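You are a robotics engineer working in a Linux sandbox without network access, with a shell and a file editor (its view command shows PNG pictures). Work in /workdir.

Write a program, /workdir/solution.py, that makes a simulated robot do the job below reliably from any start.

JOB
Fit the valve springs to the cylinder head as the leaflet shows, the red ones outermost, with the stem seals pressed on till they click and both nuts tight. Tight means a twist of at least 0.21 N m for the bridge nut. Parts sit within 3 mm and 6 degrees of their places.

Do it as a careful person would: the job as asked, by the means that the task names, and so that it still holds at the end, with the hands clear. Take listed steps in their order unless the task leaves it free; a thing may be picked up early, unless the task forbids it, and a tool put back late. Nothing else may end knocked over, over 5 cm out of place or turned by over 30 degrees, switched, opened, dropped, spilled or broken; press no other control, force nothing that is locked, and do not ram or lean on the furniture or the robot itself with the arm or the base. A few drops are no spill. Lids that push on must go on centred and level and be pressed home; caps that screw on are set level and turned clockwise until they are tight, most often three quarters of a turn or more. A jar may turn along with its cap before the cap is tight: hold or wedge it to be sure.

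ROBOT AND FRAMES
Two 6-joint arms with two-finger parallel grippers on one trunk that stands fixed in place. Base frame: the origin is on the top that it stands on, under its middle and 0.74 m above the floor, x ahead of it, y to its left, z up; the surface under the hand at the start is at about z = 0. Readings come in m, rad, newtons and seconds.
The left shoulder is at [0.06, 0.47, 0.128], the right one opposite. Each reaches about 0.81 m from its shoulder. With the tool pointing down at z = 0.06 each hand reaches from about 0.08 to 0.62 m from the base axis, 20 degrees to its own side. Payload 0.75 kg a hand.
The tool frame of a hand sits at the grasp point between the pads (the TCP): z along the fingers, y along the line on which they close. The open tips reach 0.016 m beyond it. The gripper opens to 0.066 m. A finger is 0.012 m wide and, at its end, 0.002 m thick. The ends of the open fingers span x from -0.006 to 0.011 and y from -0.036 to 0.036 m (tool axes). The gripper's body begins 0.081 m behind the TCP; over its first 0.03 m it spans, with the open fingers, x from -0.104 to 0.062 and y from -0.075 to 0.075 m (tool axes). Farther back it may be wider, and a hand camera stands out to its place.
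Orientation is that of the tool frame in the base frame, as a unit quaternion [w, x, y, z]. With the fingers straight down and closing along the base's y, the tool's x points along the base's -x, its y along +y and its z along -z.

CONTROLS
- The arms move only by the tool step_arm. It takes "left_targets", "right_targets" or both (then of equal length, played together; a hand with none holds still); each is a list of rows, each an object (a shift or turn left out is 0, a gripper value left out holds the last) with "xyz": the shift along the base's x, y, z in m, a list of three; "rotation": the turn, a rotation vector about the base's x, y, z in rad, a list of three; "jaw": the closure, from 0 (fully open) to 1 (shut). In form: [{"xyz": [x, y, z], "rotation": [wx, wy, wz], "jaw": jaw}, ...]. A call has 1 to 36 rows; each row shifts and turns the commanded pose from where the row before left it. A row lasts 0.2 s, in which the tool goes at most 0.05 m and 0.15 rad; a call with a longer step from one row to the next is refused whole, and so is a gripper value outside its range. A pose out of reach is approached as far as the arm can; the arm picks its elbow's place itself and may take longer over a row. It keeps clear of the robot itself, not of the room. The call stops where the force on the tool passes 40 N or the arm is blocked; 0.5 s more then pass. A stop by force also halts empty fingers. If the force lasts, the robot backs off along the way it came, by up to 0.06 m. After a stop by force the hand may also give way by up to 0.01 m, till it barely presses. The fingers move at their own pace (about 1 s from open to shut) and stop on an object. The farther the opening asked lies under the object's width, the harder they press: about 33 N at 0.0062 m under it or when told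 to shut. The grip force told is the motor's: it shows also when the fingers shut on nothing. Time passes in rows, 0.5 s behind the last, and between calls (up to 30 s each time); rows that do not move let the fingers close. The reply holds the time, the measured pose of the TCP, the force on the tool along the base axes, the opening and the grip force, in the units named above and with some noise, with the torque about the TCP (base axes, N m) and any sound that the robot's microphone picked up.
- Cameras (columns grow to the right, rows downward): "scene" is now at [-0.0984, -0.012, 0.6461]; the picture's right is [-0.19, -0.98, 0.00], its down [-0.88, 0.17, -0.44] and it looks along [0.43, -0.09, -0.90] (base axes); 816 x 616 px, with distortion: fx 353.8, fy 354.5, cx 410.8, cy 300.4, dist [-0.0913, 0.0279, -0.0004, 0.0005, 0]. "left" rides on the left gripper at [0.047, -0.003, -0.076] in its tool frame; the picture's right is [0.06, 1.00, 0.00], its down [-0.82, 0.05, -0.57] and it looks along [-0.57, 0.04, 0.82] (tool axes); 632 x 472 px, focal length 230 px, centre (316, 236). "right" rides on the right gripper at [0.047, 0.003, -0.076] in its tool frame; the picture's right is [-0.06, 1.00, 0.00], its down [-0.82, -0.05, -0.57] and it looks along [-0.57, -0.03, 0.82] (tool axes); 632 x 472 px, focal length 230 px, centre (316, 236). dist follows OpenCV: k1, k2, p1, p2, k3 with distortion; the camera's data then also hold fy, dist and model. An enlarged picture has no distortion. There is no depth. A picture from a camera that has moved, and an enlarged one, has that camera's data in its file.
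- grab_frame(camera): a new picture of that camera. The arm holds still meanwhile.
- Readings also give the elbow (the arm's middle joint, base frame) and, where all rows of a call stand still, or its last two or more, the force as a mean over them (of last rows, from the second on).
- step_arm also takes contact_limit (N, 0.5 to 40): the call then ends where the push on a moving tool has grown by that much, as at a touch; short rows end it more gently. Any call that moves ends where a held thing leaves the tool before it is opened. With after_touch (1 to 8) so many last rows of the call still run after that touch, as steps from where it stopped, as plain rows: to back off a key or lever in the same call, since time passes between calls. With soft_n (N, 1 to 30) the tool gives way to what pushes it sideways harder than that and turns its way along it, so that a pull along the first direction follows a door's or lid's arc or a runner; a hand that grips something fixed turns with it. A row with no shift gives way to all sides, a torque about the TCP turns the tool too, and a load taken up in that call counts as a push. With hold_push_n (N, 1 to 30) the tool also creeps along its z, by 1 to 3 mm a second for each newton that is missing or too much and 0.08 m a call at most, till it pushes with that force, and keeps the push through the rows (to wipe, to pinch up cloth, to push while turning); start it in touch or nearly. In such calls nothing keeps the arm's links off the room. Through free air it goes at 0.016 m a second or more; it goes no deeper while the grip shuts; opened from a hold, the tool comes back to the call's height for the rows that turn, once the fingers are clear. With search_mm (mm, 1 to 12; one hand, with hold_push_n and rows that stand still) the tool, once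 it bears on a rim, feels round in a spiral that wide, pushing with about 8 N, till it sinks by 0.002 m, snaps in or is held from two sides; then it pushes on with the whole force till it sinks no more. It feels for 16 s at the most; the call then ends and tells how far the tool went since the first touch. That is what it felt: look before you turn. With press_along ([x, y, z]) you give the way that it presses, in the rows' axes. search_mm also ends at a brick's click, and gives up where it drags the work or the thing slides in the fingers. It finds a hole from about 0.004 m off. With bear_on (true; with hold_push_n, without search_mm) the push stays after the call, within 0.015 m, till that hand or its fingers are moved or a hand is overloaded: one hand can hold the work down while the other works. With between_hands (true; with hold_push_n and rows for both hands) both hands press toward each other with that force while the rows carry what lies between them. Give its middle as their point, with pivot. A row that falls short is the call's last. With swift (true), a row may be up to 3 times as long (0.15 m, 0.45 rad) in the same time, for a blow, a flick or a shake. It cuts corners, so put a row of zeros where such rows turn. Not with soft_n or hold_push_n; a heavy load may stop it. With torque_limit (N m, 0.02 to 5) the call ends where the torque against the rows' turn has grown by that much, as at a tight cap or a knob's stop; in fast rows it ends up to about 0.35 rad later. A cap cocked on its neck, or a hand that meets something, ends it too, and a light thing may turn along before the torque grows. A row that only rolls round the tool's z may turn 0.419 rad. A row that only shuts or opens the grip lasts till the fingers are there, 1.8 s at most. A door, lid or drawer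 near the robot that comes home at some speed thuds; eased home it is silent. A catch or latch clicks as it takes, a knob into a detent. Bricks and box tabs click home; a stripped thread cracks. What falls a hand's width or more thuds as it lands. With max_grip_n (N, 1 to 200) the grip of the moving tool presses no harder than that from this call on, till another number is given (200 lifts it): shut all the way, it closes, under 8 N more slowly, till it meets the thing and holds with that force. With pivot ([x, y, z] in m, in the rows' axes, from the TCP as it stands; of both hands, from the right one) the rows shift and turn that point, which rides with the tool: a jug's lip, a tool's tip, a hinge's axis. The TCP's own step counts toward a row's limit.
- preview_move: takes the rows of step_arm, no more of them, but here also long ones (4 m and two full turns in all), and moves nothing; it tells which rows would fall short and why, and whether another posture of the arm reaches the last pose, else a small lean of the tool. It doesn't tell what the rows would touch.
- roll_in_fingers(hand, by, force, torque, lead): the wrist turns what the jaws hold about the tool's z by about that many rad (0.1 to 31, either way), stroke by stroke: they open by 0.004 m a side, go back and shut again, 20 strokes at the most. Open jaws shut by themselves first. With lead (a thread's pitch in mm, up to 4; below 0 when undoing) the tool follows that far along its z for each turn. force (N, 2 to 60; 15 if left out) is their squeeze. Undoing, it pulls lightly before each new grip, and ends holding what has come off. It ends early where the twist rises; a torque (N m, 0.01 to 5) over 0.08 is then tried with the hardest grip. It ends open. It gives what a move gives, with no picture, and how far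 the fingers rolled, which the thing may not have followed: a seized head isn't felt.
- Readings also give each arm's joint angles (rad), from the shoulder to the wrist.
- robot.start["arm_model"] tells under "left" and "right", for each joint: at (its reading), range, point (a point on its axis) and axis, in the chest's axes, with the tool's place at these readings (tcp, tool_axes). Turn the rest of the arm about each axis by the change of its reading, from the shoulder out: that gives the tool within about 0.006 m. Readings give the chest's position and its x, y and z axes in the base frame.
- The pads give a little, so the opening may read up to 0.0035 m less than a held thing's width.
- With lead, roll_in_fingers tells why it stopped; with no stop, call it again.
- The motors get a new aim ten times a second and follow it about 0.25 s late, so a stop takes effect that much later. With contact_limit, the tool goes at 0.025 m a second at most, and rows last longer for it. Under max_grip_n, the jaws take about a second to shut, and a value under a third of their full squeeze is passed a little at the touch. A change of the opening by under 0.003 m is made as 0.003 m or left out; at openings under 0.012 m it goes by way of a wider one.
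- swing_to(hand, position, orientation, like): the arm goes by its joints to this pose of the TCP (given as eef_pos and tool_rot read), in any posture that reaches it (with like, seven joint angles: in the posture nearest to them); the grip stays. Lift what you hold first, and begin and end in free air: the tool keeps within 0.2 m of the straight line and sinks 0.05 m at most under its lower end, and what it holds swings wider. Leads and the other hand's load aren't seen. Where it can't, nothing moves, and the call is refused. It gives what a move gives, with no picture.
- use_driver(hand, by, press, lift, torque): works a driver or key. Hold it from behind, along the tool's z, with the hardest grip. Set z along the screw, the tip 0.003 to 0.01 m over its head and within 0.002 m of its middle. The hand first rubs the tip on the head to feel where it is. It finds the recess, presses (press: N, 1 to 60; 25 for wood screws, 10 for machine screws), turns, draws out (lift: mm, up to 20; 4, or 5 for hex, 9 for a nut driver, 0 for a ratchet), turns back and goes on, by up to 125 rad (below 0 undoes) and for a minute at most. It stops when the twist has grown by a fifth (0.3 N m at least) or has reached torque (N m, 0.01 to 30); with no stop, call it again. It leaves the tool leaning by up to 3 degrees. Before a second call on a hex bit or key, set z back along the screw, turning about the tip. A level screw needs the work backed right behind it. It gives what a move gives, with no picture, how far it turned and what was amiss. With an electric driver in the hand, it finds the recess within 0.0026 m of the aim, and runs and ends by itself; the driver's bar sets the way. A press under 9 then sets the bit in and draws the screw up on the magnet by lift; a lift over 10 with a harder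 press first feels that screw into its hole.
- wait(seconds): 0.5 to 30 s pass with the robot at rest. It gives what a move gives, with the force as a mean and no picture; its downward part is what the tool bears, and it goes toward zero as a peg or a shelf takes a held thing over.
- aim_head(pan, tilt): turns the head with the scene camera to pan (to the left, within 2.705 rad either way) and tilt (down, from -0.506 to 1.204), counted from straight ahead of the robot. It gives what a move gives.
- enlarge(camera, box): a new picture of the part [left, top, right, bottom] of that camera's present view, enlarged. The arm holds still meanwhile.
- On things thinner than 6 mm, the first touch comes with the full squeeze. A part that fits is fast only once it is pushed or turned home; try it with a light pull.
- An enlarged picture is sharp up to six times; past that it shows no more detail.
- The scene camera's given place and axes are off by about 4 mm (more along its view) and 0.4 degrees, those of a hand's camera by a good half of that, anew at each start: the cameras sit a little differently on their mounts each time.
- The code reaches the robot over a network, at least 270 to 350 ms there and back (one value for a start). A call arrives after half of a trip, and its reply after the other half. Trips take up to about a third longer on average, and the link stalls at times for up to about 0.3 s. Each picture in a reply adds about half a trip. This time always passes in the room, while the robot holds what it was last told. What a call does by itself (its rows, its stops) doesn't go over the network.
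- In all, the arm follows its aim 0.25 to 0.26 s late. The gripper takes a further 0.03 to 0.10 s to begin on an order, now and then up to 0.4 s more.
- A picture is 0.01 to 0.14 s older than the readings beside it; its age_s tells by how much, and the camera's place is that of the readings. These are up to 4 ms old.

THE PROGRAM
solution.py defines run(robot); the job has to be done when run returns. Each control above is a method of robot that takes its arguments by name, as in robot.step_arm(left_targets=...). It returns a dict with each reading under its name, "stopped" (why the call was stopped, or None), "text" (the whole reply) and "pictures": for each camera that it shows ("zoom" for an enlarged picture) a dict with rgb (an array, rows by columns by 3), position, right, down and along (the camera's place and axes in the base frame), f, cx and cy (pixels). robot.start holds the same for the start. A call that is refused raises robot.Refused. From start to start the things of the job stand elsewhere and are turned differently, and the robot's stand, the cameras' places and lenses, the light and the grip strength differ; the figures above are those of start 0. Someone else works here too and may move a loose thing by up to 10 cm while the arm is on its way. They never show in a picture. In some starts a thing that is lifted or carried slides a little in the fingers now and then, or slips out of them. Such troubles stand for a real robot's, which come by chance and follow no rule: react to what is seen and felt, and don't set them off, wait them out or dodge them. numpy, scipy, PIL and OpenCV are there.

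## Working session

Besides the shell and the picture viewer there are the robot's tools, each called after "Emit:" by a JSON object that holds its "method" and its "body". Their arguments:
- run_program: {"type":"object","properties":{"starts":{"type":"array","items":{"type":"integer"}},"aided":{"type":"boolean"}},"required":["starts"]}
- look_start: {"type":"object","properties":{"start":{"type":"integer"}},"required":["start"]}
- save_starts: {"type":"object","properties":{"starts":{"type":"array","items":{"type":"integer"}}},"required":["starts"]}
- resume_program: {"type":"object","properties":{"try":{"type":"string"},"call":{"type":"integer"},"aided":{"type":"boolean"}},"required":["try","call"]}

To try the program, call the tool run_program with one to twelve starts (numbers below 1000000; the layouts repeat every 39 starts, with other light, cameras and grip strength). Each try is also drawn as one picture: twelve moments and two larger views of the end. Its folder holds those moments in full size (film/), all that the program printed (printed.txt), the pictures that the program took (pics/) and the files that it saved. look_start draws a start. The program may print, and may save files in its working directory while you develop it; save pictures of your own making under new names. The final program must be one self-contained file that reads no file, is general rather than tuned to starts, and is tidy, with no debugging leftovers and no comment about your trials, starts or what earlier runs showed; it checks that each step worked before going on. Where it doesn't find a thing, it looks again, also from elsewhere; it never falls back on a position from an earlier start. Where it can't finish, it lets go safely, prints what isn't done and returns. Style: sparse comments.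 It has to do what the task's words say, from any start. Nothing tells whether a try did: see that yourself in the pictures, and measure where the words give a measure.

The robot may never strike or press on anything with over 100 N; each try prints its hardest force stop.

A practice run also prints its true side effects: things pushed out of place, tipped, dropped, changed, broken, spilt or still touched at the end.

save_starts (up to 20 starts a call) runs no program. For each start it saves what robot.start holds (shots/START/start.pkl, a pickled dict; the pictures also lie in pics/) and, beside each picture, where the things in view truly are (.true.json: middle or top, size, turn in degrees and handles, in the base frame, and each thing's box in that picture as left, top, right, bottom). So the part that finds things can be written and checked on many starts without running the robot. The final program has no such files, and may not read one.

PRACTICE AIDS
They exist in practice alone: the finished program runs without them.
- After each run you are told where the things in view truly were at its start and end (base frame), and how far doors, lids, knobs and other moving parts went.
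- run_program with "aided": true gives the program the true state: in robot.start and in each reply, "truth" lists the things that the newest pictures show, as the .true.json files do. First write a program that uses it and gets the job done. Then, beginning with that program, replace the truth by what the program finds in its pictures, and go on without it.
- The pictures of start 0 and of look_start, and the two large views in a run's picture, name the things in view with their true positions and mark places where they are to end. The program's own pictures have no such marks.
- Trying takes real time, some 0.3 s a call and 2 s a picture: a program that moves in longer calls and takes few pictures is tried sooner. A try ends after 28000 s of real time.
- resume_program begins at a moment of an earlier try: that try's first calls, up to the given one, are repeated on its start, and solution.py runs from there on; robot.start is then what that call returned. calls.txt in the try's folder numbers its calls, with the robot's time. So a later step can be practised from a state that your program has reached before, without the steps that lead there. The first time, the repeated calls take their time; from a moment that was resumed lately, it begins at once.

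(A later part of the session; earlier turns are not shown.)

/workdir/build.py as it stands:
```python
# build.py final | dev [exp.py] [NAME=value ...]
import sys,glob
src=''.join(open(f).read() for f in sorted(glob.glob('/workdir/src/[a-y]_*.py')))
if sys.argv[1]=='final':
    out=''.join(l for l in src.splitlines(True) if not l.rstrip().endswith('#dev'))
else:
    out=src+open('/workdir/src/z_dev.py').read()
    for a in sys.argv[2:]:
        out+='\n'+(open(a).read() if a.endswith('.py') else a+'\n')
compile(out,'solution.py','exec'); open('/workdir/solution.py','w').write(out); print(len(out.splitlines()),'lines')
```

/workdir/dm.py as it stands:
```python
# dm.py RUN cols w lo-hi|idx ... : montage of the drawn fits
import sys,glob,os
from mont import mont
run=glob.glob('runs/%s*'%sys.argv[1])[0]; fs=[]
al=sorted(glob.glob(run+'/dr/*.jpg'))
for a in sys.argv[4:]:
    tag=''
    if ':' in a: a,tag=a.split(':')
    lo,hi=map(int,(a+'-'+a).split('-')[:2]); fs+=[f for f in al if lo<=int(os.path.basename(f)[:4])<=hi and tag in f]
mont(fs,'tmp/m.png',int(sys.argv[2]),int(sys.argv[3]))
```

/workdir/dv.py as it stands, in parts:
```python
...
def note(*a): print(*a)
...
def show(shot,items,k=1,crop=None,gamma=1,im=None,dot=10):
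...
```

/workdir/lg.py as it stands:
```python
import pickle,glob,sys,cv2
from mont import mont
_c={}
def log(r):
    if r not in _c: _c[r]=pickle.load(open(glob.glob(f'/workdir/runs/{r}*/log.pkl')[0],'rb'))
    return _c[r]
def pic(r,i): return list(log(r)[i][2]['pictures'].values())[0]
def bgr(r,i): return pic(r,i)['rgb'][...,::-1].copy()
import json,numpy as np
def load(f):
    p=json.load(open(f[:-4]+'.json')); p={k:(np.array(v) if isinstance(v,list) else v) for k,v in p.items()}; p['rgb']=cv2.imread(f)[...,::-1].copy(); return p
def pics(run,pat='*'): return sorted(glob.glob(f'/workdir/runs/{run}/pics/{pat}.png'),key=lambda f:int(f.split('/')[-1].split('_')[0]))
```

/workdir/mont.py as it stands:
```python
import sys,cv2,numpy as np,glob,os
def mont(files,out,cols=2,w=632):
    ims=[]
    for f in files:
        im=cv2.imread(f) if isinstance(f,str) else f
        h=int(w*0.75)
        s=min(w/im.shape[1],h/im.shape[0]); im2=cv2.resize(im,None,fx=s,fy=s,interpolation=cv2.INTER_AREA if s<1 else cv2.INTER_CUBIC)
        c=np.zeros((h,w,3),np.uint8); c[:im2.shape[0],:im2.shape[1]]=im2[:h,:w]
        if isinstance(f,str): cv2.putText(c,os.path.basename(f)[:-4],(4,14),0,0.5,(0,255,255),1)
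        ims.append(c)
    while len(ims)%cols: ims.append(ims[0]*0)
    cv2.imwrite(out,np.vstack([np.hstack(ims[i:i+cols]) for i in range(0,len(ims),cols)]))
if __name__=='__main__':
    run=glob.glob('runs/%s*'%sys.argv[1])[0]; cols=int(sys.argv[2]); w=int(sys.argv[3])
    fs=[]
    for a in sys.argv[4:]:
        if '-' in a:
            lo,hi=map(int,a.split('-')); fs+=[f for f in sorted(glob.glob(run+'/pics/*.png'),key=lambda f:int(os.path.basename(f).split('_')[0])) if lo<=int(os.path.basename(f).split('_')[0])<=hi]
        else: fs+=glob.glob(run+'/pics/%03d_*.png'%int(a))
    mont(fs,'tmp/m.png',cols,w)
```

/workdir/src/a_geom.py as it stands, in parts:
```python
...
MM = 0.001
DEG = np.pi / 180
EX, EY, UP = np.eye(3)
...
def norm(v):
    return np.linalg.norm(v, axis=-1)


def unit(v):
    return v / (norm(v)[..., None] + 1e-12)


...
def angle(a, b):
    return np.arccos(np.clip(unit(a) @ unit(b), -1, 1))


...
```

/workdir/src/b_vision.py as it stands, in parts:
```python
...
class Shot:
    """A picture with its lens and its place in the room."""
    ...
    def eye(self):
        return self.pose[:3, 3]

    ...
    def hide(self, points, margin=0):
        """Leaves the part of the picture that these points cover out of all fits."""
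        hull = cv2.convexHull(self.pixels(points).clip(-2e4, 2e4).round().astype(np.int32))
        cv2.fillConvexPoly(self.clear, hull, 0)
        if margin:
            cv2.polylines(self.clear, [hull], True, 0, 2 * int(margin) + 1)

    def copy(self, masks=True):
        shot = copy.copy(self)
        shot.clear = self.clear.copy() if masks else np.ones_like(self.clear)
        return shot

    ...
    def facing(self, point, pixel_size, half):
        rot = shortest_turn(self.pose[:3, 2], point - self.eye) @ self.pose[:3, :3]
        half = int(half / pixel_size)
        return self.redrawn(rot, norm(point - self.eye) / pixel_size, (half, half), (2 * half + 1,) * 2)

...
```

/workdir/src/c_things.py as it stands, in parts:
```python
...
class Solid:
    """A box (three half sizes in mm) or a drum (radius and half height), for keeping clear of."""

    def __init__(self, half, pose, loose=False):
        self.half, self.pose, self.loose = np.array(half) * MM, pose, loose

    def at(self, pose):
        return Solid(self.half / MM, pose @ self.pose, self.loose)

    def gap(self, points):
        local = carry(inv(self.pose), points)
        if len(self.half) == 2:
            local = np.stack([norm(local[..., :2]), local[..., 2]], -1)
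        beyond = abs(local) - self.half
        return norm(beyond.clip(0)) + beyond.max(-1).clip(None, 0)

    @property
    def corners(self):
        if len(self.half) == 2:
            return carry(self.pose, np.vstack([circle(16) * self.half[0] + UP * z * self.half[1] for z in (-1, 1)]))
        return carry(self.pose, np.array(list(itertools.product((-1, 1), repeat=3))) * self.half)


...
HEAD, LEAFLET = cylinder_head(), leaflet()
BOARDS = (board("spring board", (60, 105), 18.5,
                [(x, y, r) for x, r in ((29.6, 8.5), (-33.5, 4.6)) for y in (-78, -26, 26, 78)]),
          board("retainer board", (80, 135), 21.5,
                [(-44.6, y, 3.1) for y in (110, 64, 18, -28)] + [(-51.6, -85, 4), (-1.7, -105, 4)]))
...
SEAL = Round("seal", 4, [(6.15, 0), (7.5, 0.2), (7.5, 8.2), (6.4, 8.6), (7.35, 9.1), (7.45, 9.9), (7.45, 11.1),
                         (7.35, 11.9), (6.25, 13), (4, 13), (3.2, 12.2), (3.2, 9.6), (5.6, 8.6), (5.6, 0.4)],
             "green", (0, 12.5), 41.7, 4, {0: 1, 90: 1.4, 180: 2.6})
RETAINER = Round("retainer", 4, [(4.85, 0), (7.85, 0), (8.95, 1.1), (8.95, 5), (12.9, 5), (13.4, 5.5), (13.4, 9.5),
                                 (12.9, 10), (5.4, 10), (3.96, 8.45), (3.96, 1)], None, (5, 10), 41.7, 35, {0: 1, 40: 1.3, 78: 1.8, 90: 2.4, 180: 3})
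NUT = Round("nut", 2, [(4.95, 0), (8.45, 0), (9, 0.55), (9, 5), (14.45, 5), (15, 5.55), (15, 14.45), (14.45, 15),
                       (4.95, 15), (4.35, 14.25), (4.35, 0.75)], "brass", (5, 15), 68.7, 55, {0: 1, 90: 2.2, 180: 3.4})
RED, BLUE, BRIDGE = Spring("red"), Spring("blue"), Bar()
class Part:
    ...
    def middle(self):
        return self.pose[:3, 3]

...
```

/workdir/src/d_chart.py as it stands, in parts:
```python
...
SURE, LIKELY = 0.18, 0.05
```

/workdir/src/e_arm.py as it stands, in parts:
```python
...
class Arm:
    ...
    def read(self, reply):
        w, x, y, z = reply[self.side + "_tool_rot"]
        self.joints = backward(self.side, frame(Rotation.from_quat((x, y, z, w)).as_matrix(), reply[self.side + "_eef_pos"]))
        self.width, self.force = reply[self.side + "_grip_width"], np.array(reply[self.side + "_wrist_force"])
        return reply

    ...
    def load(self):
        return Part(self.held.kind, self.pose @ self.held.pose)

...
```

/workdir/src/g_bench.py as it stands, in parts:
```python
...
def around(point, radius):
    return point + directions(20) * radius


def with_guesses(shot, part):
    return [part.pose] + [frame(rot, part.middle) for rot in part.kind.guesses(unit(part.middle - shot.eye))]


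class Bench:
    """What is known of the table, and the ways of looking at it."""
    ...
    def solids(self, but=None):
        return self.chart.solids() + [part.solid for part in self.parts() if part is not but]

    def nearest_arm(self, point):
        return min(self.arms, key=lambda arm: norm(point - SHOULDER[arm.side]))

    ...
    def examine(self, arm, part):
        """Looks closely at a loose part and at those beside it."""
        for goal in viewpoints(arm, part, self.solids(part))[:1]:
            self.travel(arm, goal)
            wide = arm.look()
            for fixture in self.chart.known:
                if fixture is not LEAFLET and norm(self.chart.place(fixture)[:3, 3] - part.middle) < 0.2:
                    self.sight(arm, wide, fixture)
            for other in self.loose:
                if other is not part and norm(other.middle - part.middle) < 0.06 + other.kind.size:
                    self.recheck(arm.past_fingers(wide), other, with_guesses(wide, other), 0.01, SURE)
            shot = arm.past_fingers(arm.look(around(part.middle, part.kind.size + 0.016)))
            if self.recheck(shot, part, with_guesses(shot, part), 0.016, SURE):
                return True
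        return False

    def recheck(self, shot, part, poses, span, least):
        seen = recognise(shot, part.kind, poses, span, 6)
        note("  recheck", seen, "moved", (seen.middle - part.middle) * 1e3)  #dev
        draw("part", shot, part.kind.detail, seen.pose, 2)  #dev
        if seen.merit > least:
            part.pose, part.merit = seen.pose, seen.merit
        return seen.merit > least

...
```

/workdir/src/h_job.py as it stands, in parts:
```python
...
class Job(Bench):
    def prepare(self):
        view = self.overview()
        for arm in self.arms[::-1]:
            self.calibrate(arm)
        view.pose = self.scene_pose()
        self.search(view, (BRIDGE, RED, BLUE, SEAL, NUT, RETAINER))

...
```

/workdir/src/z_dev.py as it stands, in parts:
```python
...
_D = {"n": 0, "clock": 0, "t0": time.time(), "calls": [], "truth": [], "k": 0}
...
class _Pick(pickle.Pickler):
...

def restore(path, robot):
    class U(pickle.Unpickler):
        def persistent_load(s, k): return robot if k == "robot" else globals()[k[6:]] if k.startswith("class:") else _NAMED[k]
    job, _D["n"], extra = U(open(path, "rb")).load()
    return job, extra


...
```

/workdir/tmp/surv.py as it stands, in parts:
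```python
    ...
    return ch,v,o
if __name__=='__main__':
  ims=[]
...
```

View /workdir/tmp/m.png

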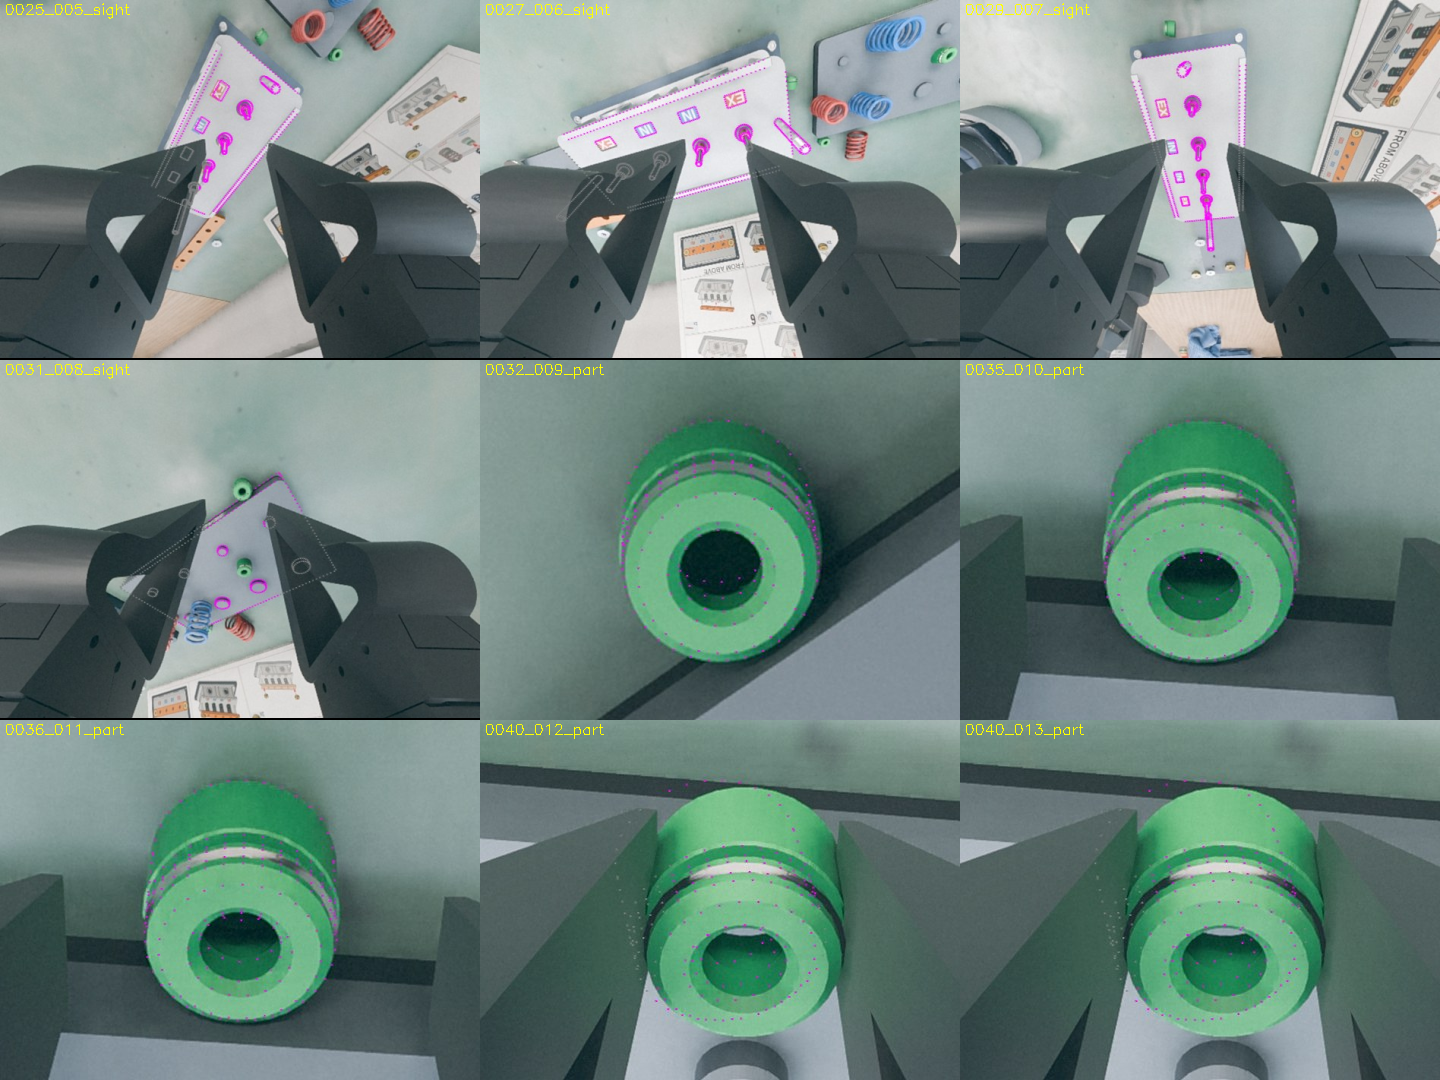

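```bash
cd /workdir && ./py dm.py 012_start6 3 480 30-44; ls runs/012_start6/pics | tr '\n' ' '; df -h . | tail -1; du -sh runs/012_start6; grep -n "^  3[0-2] " runs/012_start6/log.txt | cut -c1-200
```

```text
000_left.json 000_left.png 000_right.json 000_right.png 000_scene.json 000_scene.png 005_scene.json 005_scene.png 006_zoom.json 006_zoom.png 007_zoom.json 007_zoom.png 008_zoom.json 008_zoom.png 009_zoom.json 009_zoom.png 010_zoom.json 010_zoom.png 011_zoom.json 011_zoom.png 012_zoom.json 012_zoom.png 013_zoom.json 013_zoom.png 017_zoom.json 017_zoom.png 018_right.json 018_right.png 021_right.json 021_right.png 023_right.json 023_right.png 029_zoom.json 029_zoom.png 030_left.json 030_left.png 032_left.json 032_left.png 035_left.json 035_left.png 038_left.json 038_left.png 039_zoom.json 039_zoom.png 043_zoom.json 043_zoom.png 046_zoom.json 046_zoom.png 053_zoom.json 053_zoom.png /dev/vda        252G  2.5G   79G   3% /
19M	runs/012_start6
47:  30    62       > step l 14 [  68.2  263.  -136.1]  pos [351.9 292.7  76.1] F [ 2.9 -3.4  0. ] w 36.0   
48:  31    62   sight spring board 0.61 0.03 [ 5.97 -1.62 -0.16 -0.41  1.39 -0.01]
49:  31    62   recheck seal 0.00 [337.2 248.2 14.2] t96 moved [-0.46  8.29 -6.32]
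50:  31    62   recheck seal 0.30 [358.9 358.1 4.7] t142 moved [ 17.74  10.23 -16.6 ]
51:  32    62   recheck seal 0.39 [366.1 288.6 3.8] t18 moved [ 9.42 -0.29 -2.94]
52:  32    62   grip seal tilt 18 lean 9 [ 3.56  0.   11.56] cost 0.1 [0.3 3.4 inf inf]
```

View /workdir/tmp/m.png

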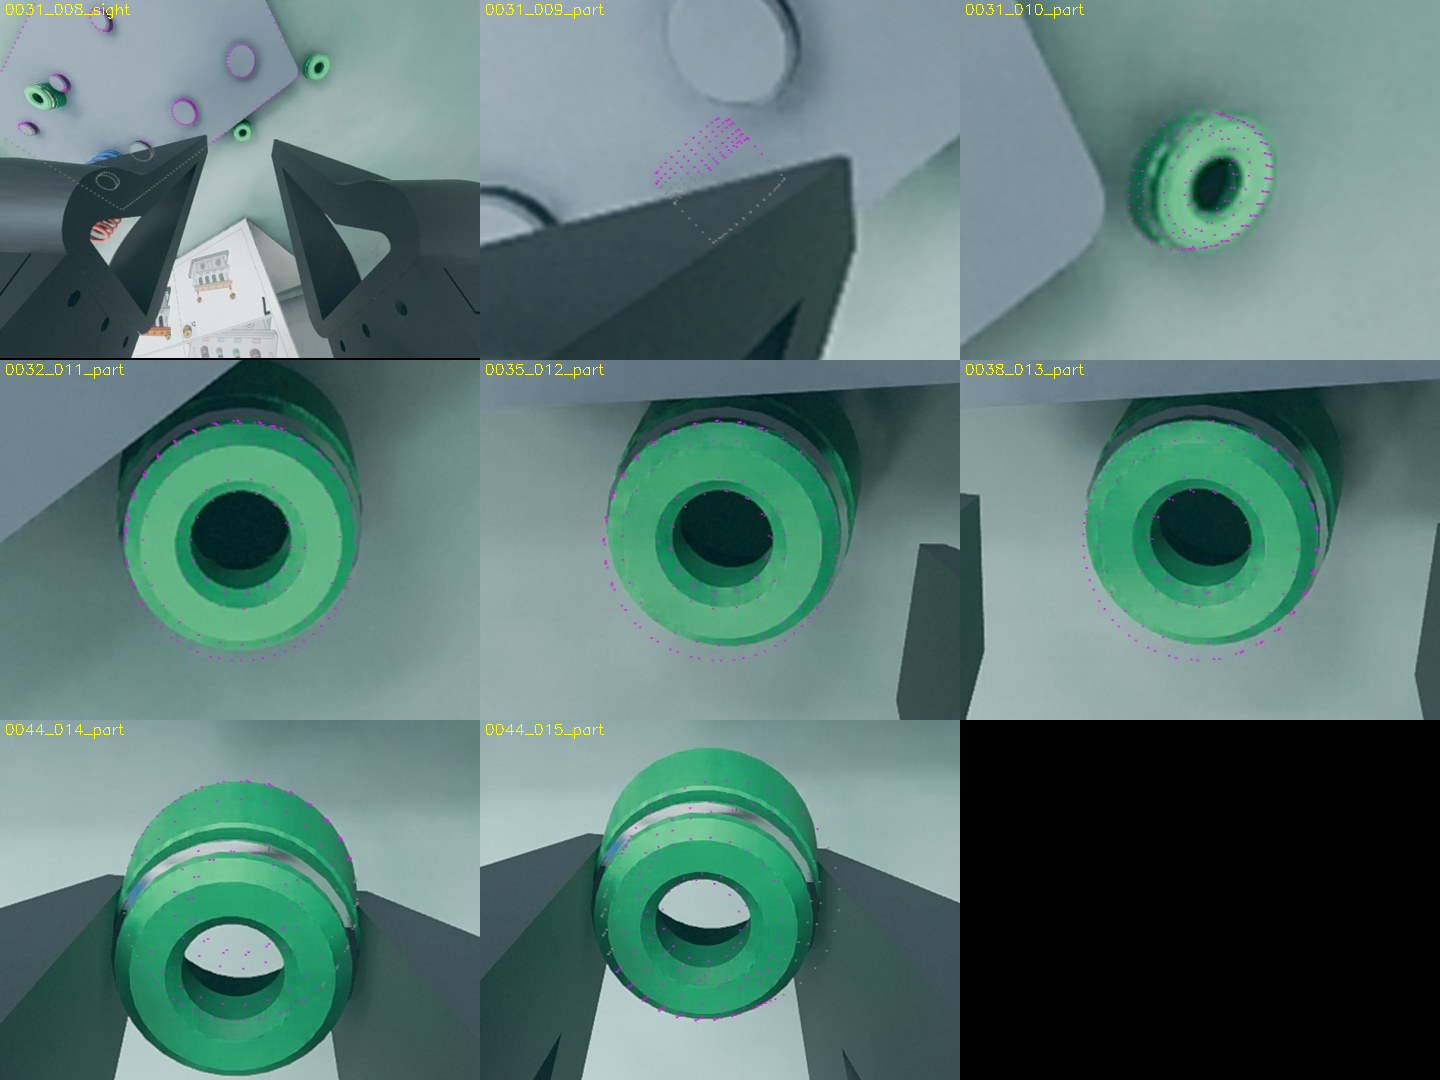

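```bash
cd /workdir && python3 - <<'EOF'
p='src/c_things.py'; s=open(p).read()
s=s.replace('''    @property
    def corners(self):
        if len(self.half) == 2:''','''    def may_hide(self, point, eye):
        away = unit(self.gap(point + np.eye(3) * MM) - self.gap(point - np.eye(3) * MM))
        return 0 < self.gap(point) < min(0.1, away @ (point - eye))

    @property
    def corners(self):
        if len(self.half) == 2:''')
open(p,'w').write(s)
p='src/g_bench.py'; s=open(p).read()
s=s.replace('''    def recheck(self, shot, part, poses, span, least):
        seen''','''    def recheck(self, shot, part, poses, span, least):
        keep("recheck", shot, part, poses, span, self.solids(part))  #dev
        shot = shot.copy()
        for solid in self.solids(part):
            if solid.may_hide(part.middle, shot.eye):
                shot.hide(solid.corners, 0.5 * MM * shot.f / norm(part.middle - shot.eye))
        seen''')
s=s.replace("around(part.middle, part.kind.size + 0.016)","around(part.middle, part.kind.size + 0.024)").replace("with_guesses(shot, part), 0.016, SURE","with_guesses(shot, part), 0.022, SURE")
open(p,'w').write(s)
p='src/z_dev.py'; s=open(p).read()
s=s.replace('''def restore(''','''def keep(tag, shot, *rest):
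    os.makedirs("keep", exist_ok=True); _D["k"] += 1
    with open("keep/%04d_%03d_%s.pkl" % (_D["n"], _D["k"] % 1000, tag), "wb") as f:
        _Pick(f, 2).dump((int(shot.rgb.sum(dtype=np.int64)), shot.f, shot.centre, shot.pose, cv2.imencode(".png", shot.clear)[1], _D["truth"], rest))


def restore(''')
open(p,'w').write(s)
EOF
cat >> dv.py <<'EOF'
def keep(*a): pass
def checkpoint(*a,**k): pass
NAMED=dict(HEAD=HEAD, LEAFLET=LEAFLET, B0=BOARDS[0], B1=BOARDS[1], SEAL=SEAL, RED=RED, BLUE=BLUE, RETAINER=RETAINER, NUT=NUT, BRIDGE=BRIDGE, robot=None)
Part.__repr__ = lambda p: "%s %.2f [%.1f %.1f %.1f] t%.0f" % (p.kind.name, p.merit, *p.middle * 1e3, angle(p.pose[:3, 2], UP) / DEG)
class U(pickle.Unpickler):
    def persistent_load(s,k): return globals()[k[6:]] if k.startswith('class:') else NAMED[k]
def unp(f): return U(open(f,'rb')).load()
import os
def index(run):
    f=run+'/index.pkl'
    if not os.path.exists(f): pickle.dump({int(cv2.imread(p).sum(dtype=np.int64)):p for p in glob.glob(run+'/pics/*.png')},open(f,'wb'))
    return pickle.load(open(f,'rb'))
def kept(f):
    key,ff,c,pose,clear,truth,rest=unp(f); shot=Shot(cv2.imread(index(f.split('/keep/')[0])[key])[...,::-1].copy(),ff,c,pose); shot.clear=cv2.imdecode(clear,0)
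    return (shot,truth)+tuple(rest)
EOF
cat > exp/e2.py <<'EOF'
def experiment(robot):
    job = Job(robot)
    job.prepare()
    checkpoint(job, "prep")
    for part in sorted(job.loose, key=lambda p: -p.middle[1]):
        note("examine", part)
        job.examine(job.nearest_arm(part.middle), part)
    checkpoint(job, "all")
EOF
./py build.py dev exp/e2.py
```

```text
1523 lines
```

Emit:
{"method": "run_program", "body": {"starts": [2,4,10,13,30,31], "aided": true}}

```text
start 2: the program ran to its end; ended at 140 s after 75 calls; force stops 0; side effects: none; picture: runs/013_start2/film.png
truly, at the start (base frame, m): red valve spring middle [0.427, 0.182, 0.013], turned -97.0 degrees; spring retainer middle [0.357, -0.329, 0.019], turned -130.0 degrees; blue valve spring middle [0.265, 0.2, 0.02], turned -66.0 degrees; spring retainer middle [0.273, -0.29, 0.008], turned 62.0 degrees; blue valve spring middle [0.287, 0.372, 0.013], turned 174.0 degrees; spring retainer middle [0.372, -0.391, 0.019], turned -163.0 degrees; red valve spring middle [0.296, 0.107, 0.019], turned -126.0 degrees; spring retainer middle [0.301, -0.36, 0.019], turned -159.0 degrees; spring bridge middle [0.451, -0.493, 0.015], turned -98.0 degrees; stem seal middle [0.337, 0.275, 0.021], turned 45.0 degrees; stem seal middle [0.335, 0.179, 0.021], turned -153.0 degrees; stem seal middle [0.348, 0.312, 0.021], turned 147.0 degrees; stem seal middle [0.376, 0.126, 0.007], turned 9.0 degrees; bridge nut middle [0.483, -0.296, 0.008], turned -83.0 degrees; bridge nut middle [0.274, -0.46, 0.014], turned -116.0 degrees; twin head middle [0.325, -0.05, 0.071], turned -90.0 degrees
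truly, at the end (base frame, m): red valve spring middle [0.427, 0.182, 0.013], turned -97.0 degrees; spring retainer middle [0.357, -0.329, 0.019], turned -130.0 degrees; blue valve spring middle [0.265, 0.2, 0.02], turned -66.0 degrees; spring retainer middle [0.273, -0.29, 0.008], turned 62.0 degrees; blue valve spring middle [0.287, 0.372, 0.013], turned 174.0 degrees; spring retainer middle [0.372, -0.391, 0.019], turned -163.0 degrees; red valve spring middle [0.296, 0.107, 0.019], turned -126.0 degrees; spring retainer middle [0.301, -0.36, 0.019], turned -159.0 degrees; spring bridge middle [0.451, -0.493, 0.015], turned -98.0 degrees; stem seal middle [0.337, 0.275, 0.021], turned 45.0 degrees; stem seal middle [0.335, 0.179, 0.021], turned -153.0 degrees; stem seal middle [0.348, 0.312, 0.021], turned 147.0 degrees; stem seal middle [0.376, 0.126, 0.007], turned 9.0 degrees; bridge nut middle [0.483, -0.296, 0.008], turned -83.0 degrees; bridge nut middle [0.274, -0.46, 0.014], turned -116.0 degrees; retainer board middle [0.363, -0.365, 0.011], turned -90.0 degrees

start 4: the program ran to its end; ended at 147 s after 75 calls; force stops 0; side effects: none; picture: runs/013_start4/film.png
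truly, at the start (base frame, m): red valve spring middle [0.381, 0.367, 0.034], turned -87.0 degrees; spring retainer middle [0.469, -0.178, 0.005], turned -6.0 degrees; blue valve spring middle [0.357, 0.205, 0.019], turned 126.0 degrees; spring retainer middle [0.29, -0.364, 0.019], turned -91.0 degrees; blue valve spring middle [0.354, 0.294, 0.034], turned 27.0 degrees; spring retainer middle [0.328, -0.41, 0.008], turned 144.0 degrees; red valve spring middle [0.406, 0.215, 0.013], turned 173.0 degrees; spring retainer middle [0.453, -0.13, 0.011], turned -97.0 degrees; spring bridge middle [0.479, -0.354, 0.016], turned -4.0 degrees; stem seal middle [0.27, 0.342, 0.007], turned -13.0 degrees; stem seal middle [0.28, 0.452, 0.007], turned 42.0 degrees; stem seal middle [0.314, 0.271, 0.021], turned -56.0 degrees; stem seal middle [0.398, 0.412, 0.021], turned -155.0 degrees; bridge nut middle [0.249, -0.385, 0.008], turned 2.0 degrees; bridge nut middle [0.366, -0.274, 0.022], turned -109.0 degrees; retainer board middle [0.365, -0.265, 0.011], turned -90.0 degrees
truly, at the end (base frame, m): red valve spring middle [0.381, 0.367, 0.034], turned -87.0 degrees; spring retainer middle [0.469, -0.178, 0.005], turned -6.0 degrees; blue valve spring middle [0.357, 0.205, 0.019], turned 126.0 degrees; spring retainer middle [0.29, -0.364, 0.019], turned -91.0 degrees; blue valve spring middle [0.354, 0.294, 0.034], turned 27.0 degrees; spring retainer middle [0.328, -0.41, 0.008], turned 144.0 degrees; red valve spring middle [0.406, 0.215, 0.013], turned 173.0 degrees; spring retainer middle [0.453, -0.13, 0.011], turned -97.0 degrees; spring bridge middle [0.479, -0.354, 0.016], turned -4.0 degrees; stem seal middle [0.27, 0.342, 0.007], turned -13.0 degrees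; stem seal middle [0.28, 0.452, 0.007], turned 42.0 degrees; stem seal middle [0.314, 0.271, 0.021], turned -56.0 degrees; stem seal middle [0.398, 0.412, 0.021], turned -155.0 degrees; bridge nut middle [0.249, -0.385, 0.008], turned 2.0 degrees; bridge nut middle [0.366, -0.274, 0.022], turned -109.0 degrees; retainer board middle [0.365, -0.265, 0.011], turned -90.0 degrees

start 10: the program ran to its end; ended at 145 s after 75 calls; force stops 0; side effects: none; picture: runs/013_start10/film.png
truly, at the start (base frame, m): red valve spring middle [0.315, 0.456, 0.02], turned 50.0 degrees; spring retainer middle [0.26, -0.267, 0.019], turned -35.0 degrees; blue valve spring middle [0.314, 0.241, 0.02], turned 169.0 degrees; spring retainer middle [0.371, -0.159, 0.005], turned 73.0 degrees; blue valve spring middle [0.336, 0.351, 0.013], turned -90.0 degrees; spring retainer middle [0.376, -0.312, 0.005], turned 142.0 degrees; red valve spring middle [0.234, 0.204, 0.019], turned -159.0 degrees; spring retainer middle [0.374, -0.362, 0.005], turned -164.0 degrees; spring bridge middle [0.315, -0.281, 0.019], turned -90.0 degrees; stem seal middle [0.224, 0.467, 0.007], turned 35.0 degrees; stem seal middle [0.265, 0.287, 0.021], turned 57.0 degrees; stem seal middle [0.262, 0.403, 0.021], turned 36.0 degrees; stem seal middle [0.171, 0.24, 0.007], turned 4.0 degrees; bridge nut middle [0.166, -0.361, 0.015], turned 87.0 degrees; bridge nut middle [0.142, -0.264, 0.008], turned -117.0 degrees; retainer board middle [0.26, -0.281, 0.011], turned -90.0 degrees
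truly, at the end (base frame, m): red valve spring middle [0.315, 0.456, 0.02], turned 50.0 degrees; spring retainer middle [0.26, -0.267, 0.019], turned -35.0 degrees; blue valve spring middle [0.314, 0.241, 0.02], turned 169.0 degrees; spring retainer middle [0.371, -0.159, 0.005], turned 73.0 degrees; blue valve spring middle [0.336, 0.351, 0.013], turned -90.0 degrees; spring retainer middle [0.376, -0.312, 0.005], turned 142.0 degrees; red valve spring middle [0.234, 0.204, 0.019], turned -159.0 degrees; spring retainer middle [0.374, -0.362, 0.005], turned -164.0 degrees; spring bridge middle [0.315, -0.281, 0.019], turned -90.0 degrees; stem seal middle [0.224, 0.467, 0.007], turned 35.0 degrees; stem seal middle [0.265, 0.287, 0.021], turned 57.0 degrees; stem seal middle [0.262, 0.403, 0.021], turned 36.0 degrees; stem seal middle [0.171, 0.24, 0.007], turned 4.0 degrees; bridge nut middle [0.166, -0.361, 0.015], turned 87.0 degrees; bridge nut middle [0.142, -0.264, 0.008], turned -117.0 degrees; retainer board middle [0.26, -0.281, 0.011], turned -90.0 degrees

start 13: the program ran to its end; ended at 155 s after 75 calls; force stops 0; side effects: none; picture: runs/013_start13/film.png
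truly, at the start (base frame, m): red valve spring middle [0.379, 0.28, 0.034], turned -22.0 degrees; spring retainer middle [0.351, -0.22, 0.008], turned 6.0 degrees; blue valve spring middle [0.246, 0.321, 0.013], turned -91.0 degrees; spring retainer middle [0.349, -0.348, 0.019], turned 28.0 degrees; blue valve spring middle [0.371, 0.199, 0.034], turned -90.0 degrees; spring retainer middle [0.268, -0.51, 0.005], turned 4.0 degrees; red valve spring middle [0.327, 0.155, 0.034], turned 8.0 degrees; spring retainer middle [0.451, -0.258, 0.012], turned 109.0 degrees; spring bridge middle [0.476, -0.422, 0.015], turned 64.0 degrees; stem seal middle [0.328, 0.338, 0.007], turned 118.0 degrees; stem seal middle [0.334, 0.271, 0.021], turned -71.0 degrees; stem seal middle [0.412, 0.159, 0.007], turned 84.0 degrees; stem seal middle [0.288, 0.124, 0.021], turned 139.0 degrees; bridge nut middle [0.276, -0.306, 0.014], turned -116.0 degrees; bridge nut middle [0.32, -0.498, 0.022], turned -143.0 degrees; twin head middle [0.325, -0.05, 0.071], turned -90.0 degrees
truly, at the end (base frame, m): red valve spring middle [0.379, 0.28, 0.034], turned -22.0 degrees; spring retainer middle [0.351, -0.22, 0.008], turned 6.0 degrees; blue valve spring middle [0.246, 0.321, 0.013], turned -91.0 degrees; spring retainer middle [0.349, -0.348, 0.019], turned 28.0 degrees; blue valve spring middle [0.371, 0.199, 0.034], turned -90.0 degrees; spring retainer middle [0.268, -0.51, 0.005], turned 4.0 degrees; red valve spring middle [0.327, 0.155, 0.034], turned 8.0 degrees; spring retainer middle [0.451, -0.258, 0.012], turned 109.0 degrees; spring bridge middle [0.476, -0.422, 0.015], turned 64.0 degrees; stem seal middle [0.328, 0.338, 0.007], turned 118.0 degrees; stem seal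 middle [0.334, 0.271, 0.021], turned -71.0 degrees; stem seal middle [0.412, 0.159, 0.007], turned 84.0 degrees; stem seal middle [0.288, 0.124, 0.021], turned 139.0 degrees; bridge nut middle [0.276, -0.306, 0.014], turned -116.0 degrees; bridge nut middle [0.32, -0.498, 0.022], turned -143.0 degrees; retainer board middle [0.365, -0.365, 0.011], turned -90.0 degrees

start 30: the program ran to its end; ended at 141 s after 75 calls; force stops 0; side effects: none; picture: runs/013_start30/film.png
truly, at the start (base frame, m): red valve spring middle [0.327, 0.368, 0.013], turned -178.0 degrees; spring retainer middle [0.43, -0.373, 0.005], turned 41.0 degrees; blue valve spring middle [0.194, 0.189, 0.013], turned 86.0 degrees; spring retainer middle [0.209, -0.387, 0.005], turned -38.0 degrees; blue valve spring middle [0.343, 0.214, 0.034], turned -89.0 degrees; spring retainer middle [0.32, -0.382, 0.019], turned -179.0 degrees; red valve spring middle [0.255, 0.379, 0.013], turned -12.0 degrees; spring retainer middle [0.228, -0.307, 0.012], turned 116.0 degrees; spring bridge middle [0.37, -0.365, 0.019], turned -90.0 degrees; stem seal middle [0.298, 0.269, 0.021], turned 95.0 degrees; stem seal middle [0.197, 0.23, 0.007], turned 148.0 degrees; stem seal middle [0.258, 0.25, 0.021], turned 125.0 degrees; stem seal middle [0.269, 0.103, 0.007], turned -124.0 degrees; bridge nut middle [0.205, -0.494, 0.008], turned -75.0 degrees; bridge nut middle [0.282, -0.511, 0.011], turned -5.0 degrees; retainer board middle [0.315, -0.365, 0.011], turned -90.0 degrees
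truly, at the end (base frame, m): red valve spring middle [0.327, 0.368, 0.013], turned -178.0 degrees; spring retainer middle [0.43, -0.373, 0.005], turned 41.0 degrees; blue valve spring middle [0.194, 0.189, 0.013], turned 86.0 degrees; spring retainer middle [0.209, -0.387, 0.005], turned -38.0 degrees; blue valve spring middle [0.343, 0.214, 0.034], turned -89.0 degrees; spring retainer middle [0.32, -0.382, 0.019], turned -179.0 degrees; red valve spring middle [0.255, 0.379, 0.013], turned -12.0 degrees; spring retainer middle [0.228, -0.307, 0.012], turned 116.0 degrees; spring bridge middle [0.37, -0.365, 0.019], turned -90.0 degrees; stem seal middle [0.298, 0.269, 0.021], turned 95.0 degrees; stem seal middle [0.197, 0.23, 0.007], turned 148.0 degrees; stem seal middle [0.258, 0.25, 0.021], turned 125.0 degrees; stem seal middle [0.269, 0.103, 0.007], turned -124.0 degrees; bridge nut middle [0.205, -0.494, 0.008], turned -75.0 degrees; bridge nut middle [0.282, -0.511, 0.011], turned -5.0 degrees; retainer board middle [0.315, -0.365, 0.011], turned -90.0 degrees

start 31: the program ran to its end; ended at 149 s after 75 calls; force stops 0; side effects: none; picture: runs/013_start31/film.png
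truly, at the start (base frame, m): red valve spring middle [0.37, 0.266, 0.034], turned -90.0 degrees; spring retainer middle [0.324, -0.221, 0.008], turned -32.0 degrees; blue valve spring middle [0.37, 0.318, 0.034], turned -90.0 degrees; spring retainer middle [0.25, -0.46, 0.005], turned -107.0 degrees; blue valve spring middle [0.415, 0.163, 0.02], turned 31.0 degrees; spring retainer middle [0.473, -0.324, 0.005], turned -107.0 degrees; red valve spring middle [0.37, 0.162, 0.034], turned -90.0 degrees; spring retainer middle [0.395, -0.31, 0.019], turned 129.0 degrees; spring bridge middle [0.43, -0.493, 0.019], turned -63.0 degrees; stem seal middle [0.332, 0.289, 0.021], turned -51.0 degrees; stem seal middle [0.284, 0.278, 0.021], turned 110.0 degrees; stem seal middle [0.267, 0.327, 0.007], turned -2.0 degrees; stem seal middle [0.318, 0.196, 0.021], turned -30.0 degrees; bridge nut middle [0.3, -0.467, 0.022], turned 5.0 degrees; bridge nut middle [0.27, -0.393, 0.01], turned 24.0 degrees; twin head middle [0.325, -0.05, 0.071], turned -90.0 degrees
truly, at the end (base frame, m): red valve spring middle [0.37, 0.266, 0.034], turned -90.0 degrees; spring retainer middle [0.324, -0.221, 0.008], turned -32.0 degrees; blue valve spring middle [0.37, 0.318, 0.034], turned -90.0 degrees; spring retainer middle [0.25, -0.46, 0.005], turned -107.0 degrees; blue valve spring middle [0.415, 0.163, 0.02], turned 31.0 degrees; spring retainer middle [0.473, -0.324, 0.005], turned -107.0 degrees; red valve spring middle [0.37, 0.162, 0.034], turned -90.0 degrees; spring retainer middle [0.395, -0.31, 0.019], turned 129.0 degrees; spring bridge middle [0.43, -0.493, 0.019], turned -63.0 degrees; stem seal middle [0.332, 0.289, 0.021], turned -51.0 degrees; stem seal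 middle [0.284, 0.278, 0.021], turned 110.0 degrees; stem seal middle [0.267, 0.327, 0.007], turned -2.0 degrees; stem seal middle [0.318, 0.196, 0.021], turned -30.0 degrees; bridge nut middle [0.3, -0.467, 0.022], turned 5.0 degrees; bridge nut middle [0.27, -0.393, 0.01], turned 24.0 degrees; retainer board middle [0.365, -0.365, 0.011], turned -90.0 degrees
```

```bash
cd /workdir && cat > replay.py <<'EOF'
# replay.py RUNGLOB [all] : re-runs the kept rechecks and compares with the truth
from dv import *
def nearest(truth,kind,p):
    c=[x for x in truth if all(w in x['name'] for w in kind.name.split())]
    return min(c,key=lambda x:norm(x['centre']-p)) if c else None
def one(f):
    shot,truth,part,poses,span,solids=kept(f); b=Bench.__new__(Bench); b.solids=lambda but=None:solids
    old=part.pose; t=time.time(); got=[]
    globals()['note']=lambda *a:None
    import dv; dv.note=lambda *a:None; dv.draw=lambda tag,sh,shape,pose,c:got.append((sh,pose))
    b.recheck(shot,part,poses,span,-1); dt=time.time()-t
    tt=nearest(truth,part.kind,part.middle); tilt=angle(part.pose[:3,2],UP)/DEG
    if tt is None: return f,part,None,0,dt,got[-1],shot.f,None
    d=abs(tilt-tt['tilt']); d=min(d,abs(180-tilt-tt['tilt'])) if part.kind.either_way else d
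    return f,part,(part.middle-tt['centre'])*1e3,d,dt,got[-1],shot.f,tt['tilt']
if __name__=='__main__':
    import multiprocessing as mp
    fs=sorted(glob.glob('runs/%s*/keep/*recheck.pkl'%sys.argv[1])); mode=sys.argv[2] if len(sys.argv)>2 else 'zoom'
    for r in set(f.split('/keep/')[0] for f in fs): index(r)
    fs=[f for f in fs if mode=='all' or (unp(f)[1]>260)==(mode=='zoom')]
    def job(f):
        f,part,e,d,dt,(sh,pose),ff,tt=one(f); bad=e is None or d>7 or norm(e)>5
        im=show(sh.facing(pose[:3,3],part.kind.size/110,part.kind.size*1.4),[(part.kind.detail,pose)],1.3,dot=12,gamma=0.75) if bad or part.merit<SURE else None
        return f,repr(part),part.kind.name,part.merit,e,d,dt,ff,tt,bad,im
    with mp.Pool(2) as P: R=P.map(job,fs,4)
    ims=[]; by={}
    for f,s,name,merit,e,d,dt,ff,tt,bad,im in R:
        if im is not None:
            print(len(ims),f[5:-12].replace('_start','/').replace('/keep',''),s,'true t',tt,'err',None if e is None else e.round(1),'f%.0f'%ff,'BAD' if bad else ''); cv2.putText(im,str(len(ims)),(4,16),0,0.6,(0,255,255),2); ims.append(im)
        if not bad: by.setdefault(name,[]).append((merit,*e,d,dt))
    for k,v in by.items(): v=np.array(v); print(k,len(v),'merit min %.2f med %.2f'%(v[:,0].min(),np.median(v[:,0])),'err',v[:,1:4].mean(0).round(1),v[:,1:4].std(0).round(1),'tilt %.1f max %.1f'%(v[:,4].mean(),v[:,4].max()),'%.1fs'%v[:,5].mean())
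    if ims: mont(ims[:24],'tmp/m.png',6,300)
EOF
time ./py replay.py 013; grep -h "end real" runs/013*/log.txt; grep -h "sight" runs/013*/log.txt | awk '{print $4, ($4=="head"?$5:$6)}' | sort | awk '{a[$1]=a[$1]" "$2} END{for(k in a) print k, a[k]}' | cut -c1-260
```

```text
0 013/10/0035_015 red spring 0.22 [314.8 453.4 29.0] t1 true t 0 err [-0.2 -2.6  9. ] f728 BAD
1 013/10/0038_020 seal 0.33 [265.2 400.3 17.6] t12 true t 0 err [ 3.2 -2.7 -3.4] f1054 BAD
2 013/10/0044_028 seal 0.38 [266.8 282.5 16.1] t12 true t 0 err [ 1.8 -4.5 -4.9] f1008 BAD
3 013/10/0050_038 seal 0.38 [171.0 236.2 3.6] t12 true t 0 err [-0.  -3.8 -3.4] f1004 BAD
4 013/10/0057_047 retainer 0.36 [371.0 -159.4 0.2] t18 true t 0 err [ 0.  -0.4 -4.8] f927 BAD
5 013/10/0060_052 nut 0.30 [139.1 -263.6 1.8] t174 true t 180 err [-2.9  0.4 -6.2] f855 BAD
6 013/10/0069_071 retainer 0.40 [373.6 -314.6 0.4] t8 true t 0 err [-2.4 -2.6 -4.6] f942 BAD
7 013/10/0072_076 nut 0.28 [160.4 -362.5 15.6] t90 true t 90 err [-5.6 -1.5  0.6] f939 BAD
8 013/10/0075_083 retainer 0.40 [370.9 -364.6 -0.1] t8 true t 0 err [-3.1 -2.6 -5.1] f949 BAD
9 013/13/0044_046 retainer 0.16 [376.5 245.4 -3.1] t145 true t 31 err [ 25.5 465.4 -11.1] f876 BAD
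10 013/13/0047_055 blue spring 0.26 [374.9 197.3 26.4] t1 true t 0 err [ 3.9 -1.7 -7.6] f682 BAD
11 013/13/0050_060 seal 0.15 [416.5 157.8 -1.5] t82 true t 90 err [ 4.5 -1.2 -8.5] f972 BAD
12 013/13/0060_077 retainer 0.23 [353.7 -215.0 -0.3] t40 true t 31 err [ 2.7  5.  -8.3] f978 BAD
13 013/13/0066_085 retainer 0.42 [353.3 -347.3 15.3] t7 true t 0 err [ 4.3  0.7 -3.7] f948 BAD
14 013/13/0072_095 nut 0.33 [327.4 -498.8 16.0] t17 true t 0 err [ 7.4 -0.8 -6. ] f891 BAD
15 013/2/0032_009 blue spring 0.27 [293.2 371.0 13.1] t90 true t 90 err [ 6.2 -1.   0.1] f665 BAD
16 013/2/0060_052 nut 0.36 [488.8 -291.3 3.1] t7 true t 0 err [ 5.8  4.7 -4.9] f836 BAD
17 013/2/0063_061 retainer 0.35 [363.3 -325.2 14.1] t10 true t 0 err [ 6.3  3.8 -4.9] f906 BAD
18 013/2/0066_066 retainer 0.42 [306.5 -356.0 15.7] t6 true t 0 err [ 5.5  4.  -3.3] f882 BAD
19 013/2/0069_073 retainer 0.43 [377.7 -387.5 16.6] t6 true t 0 err [ 5.7  3.5 -2.4] f917 BAD
20 013/2/0072_078 nut 0.46 [279.0 -456.7 15.1] t62 true t 61 err [5.  3.3 1.1] f842 BAD
21 013/30/0044_037 seal 0.14 [196.1 230.9 10.6] t90 true t 90 err [-0.9  0.9  3.6] f1007 
22 013/30/0057_054 retainer 0.22 [234.2 -307.0 15.3] t63 true t 65 err [6.2 0.  3.3] f833 BAD
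23 013/30/0063_066 retainer 0.39 [441.9 -368.0 -0.5] t8 true t 0 err [11.9  5.  -5.5] f891 BAD
24 013/30/0066_071 retainer 0.42 [331.8 -379.1 15.3] t11 true t 0 err [11.8  2.9 -3.7] f902 BAD
25 013/30/0069_076 retainer 0.43 [218.9 -386.4 3.2] t2 true t 0 err [ 9.9  0.6 -1.8] f883 BAD
26 013/30/0072_079 nut 0.46 [217.0 -494.3 6.3] t180 true t 180 err [12.  -0.3 -1.7] f792 BAD
27 013/30/0075_086 nut 0.43 [294.6 -509.9 10.0] t29 true t 29 err [12.6  1.1 -1. ] f816 BAD
28 013/31/0038_027 seal 0.43 [333.4 285.1 16.3] t10 true t 0 err [ 1.4 -3.9 -4.7] f1004 BAD
29 013/31/0041_034 seal 0.41 [285.9 275.0 16.6] t5 true t 0 err [ 1.9 -3.  -4.4] f977 BAD
30 013/31/0057_062 retainer 0.19 [324.4 -220.0 2.5] t41 true t 32 err [ 0.4  1.  -5.5] f870 BAD
31 013/31/0060_067 retainer 0.34 [396.2 -311.3 16.6] t14 true t 0 err [ 1.2 -1.3 -2.4] f887 BAD
32 013/31/0066_079 nut 0.21 [269.3 -393.3 8.1] t15 true t 23 err [-0.7 -0.3 -1.9] f835 BAD
33 013/31/0072_095 nut 0.36 [300.5 -467.5 18.4] t7 true t 0 err [ 0.5 -0.5 -3.6] f836 BAD
34 013/4/0050_048 retainer 0.17 [394.5 260.2 -5.1] t144 true t 60 err [-58.5 390.2 -16.1] f875 BAD
35 013/4/0066_081 nut 0.38 [371.1 -270.0 16.2] t6 true t 0 err [ 5.1  4.  -5.8] f799 BAD
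36 013/4/0072_091 retainer 0.45 [294.4 -361.4 16.1] t6 true t 0 err [ 4.4  2.6 -2.9] f917 BAD
37 013/4/0075_096 nut 0.36 [254.3 -382.3 3.4] t5 true t 0 err [ 5.3  2.7 -4.6] f864 BAD
seal 18 merit min 0.14 med 0.44 err [ 1.1  0.5 -0.1] [1.5 1.2 2.3] tilt 2.1 max 5.5 0.5s
blue spring 10 merit min 0.25 med 0.38 err [ 1.1 -0.6 -0.5] [0.8 1.8 0.4] tilt 0.2 max 0.5 0.8s
red spring 11 merit min 0.22 med 0.29 err [ 0.8  0.2 -0.3] [1.  1.6 0.8] tilt 0.3 max 0.6 0.8s
retainer 7 merit min 0.36 med 0.43 err [ 0.9  0.5 -1.7] [2.2 2.  1.3] tilt 2.5 max 6.6 0.3s
nut 1 merit min 0.46 med 0.46 err [ 2.5 -0.2  1.2] [0. 0. 0.] tilt 0.5 max 0.5 0.3s
  75   142 end real 192 cpu 46
  75   153 end real 194 cpu 50
  75   139 end real 168 cpu 41
  75   138 end real 188 cpu 47
  75   148 end real 181 cpu 48
  75   145 end real 186 cpu 50
retainer  0.24 0.24 0.34 0.38 0.39 0.42 0.44 0.45 0.45 0.45 0.45 0.47 0.47 0.47 0.47 0.47 0.48 0.48 0.48 0.49 0.49 0.49 0.50 0.51 0.51 0.51 0.51 0.51 0.52 0.53 0.55 0.55 0.55 0.56 0.57 0.59 0.60 0.60 0.64 0.68
spring  0.49 0.49 0.50 0.50 0.52 0.52 0.53 0.53 0.53 0.54 0.54 0.54 0.54 0.54 0.55 0.55 0.55 0.55 0.56 0.57 0.57 0.58 0.58 0.58 0.59 0.59 0.59 0.60 0.60 0.60 0.60 0.61 0.61 0.61 0.61 0.61 0.61 0.61 0.62 0.62 0.63 0.63 0.63 0.63 0.65 0.65 0.65 0.69 0.72 0.74
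head  0.06 0.12 0.15 0.17 0.29 0.37 0.44 0.49 0.52 0.53 0.54 0.54 0.54 0.55 0.55 0.55 0.56 0.57 0.57 0.58 0.58 0.58 0.59 0.59 0.60 0.60 0.60 0.60 0.61 0.61 0.62 0.62 0.62 0.63 0.63 0.63 0.63 0.63 0.64 0.65 0.65 0.65 0.65 0.65 0.66 0.66 0.67 0.67 0.69 0.69
real	0m26.486s
user	0m48.170s
sys	0m0.374s
```

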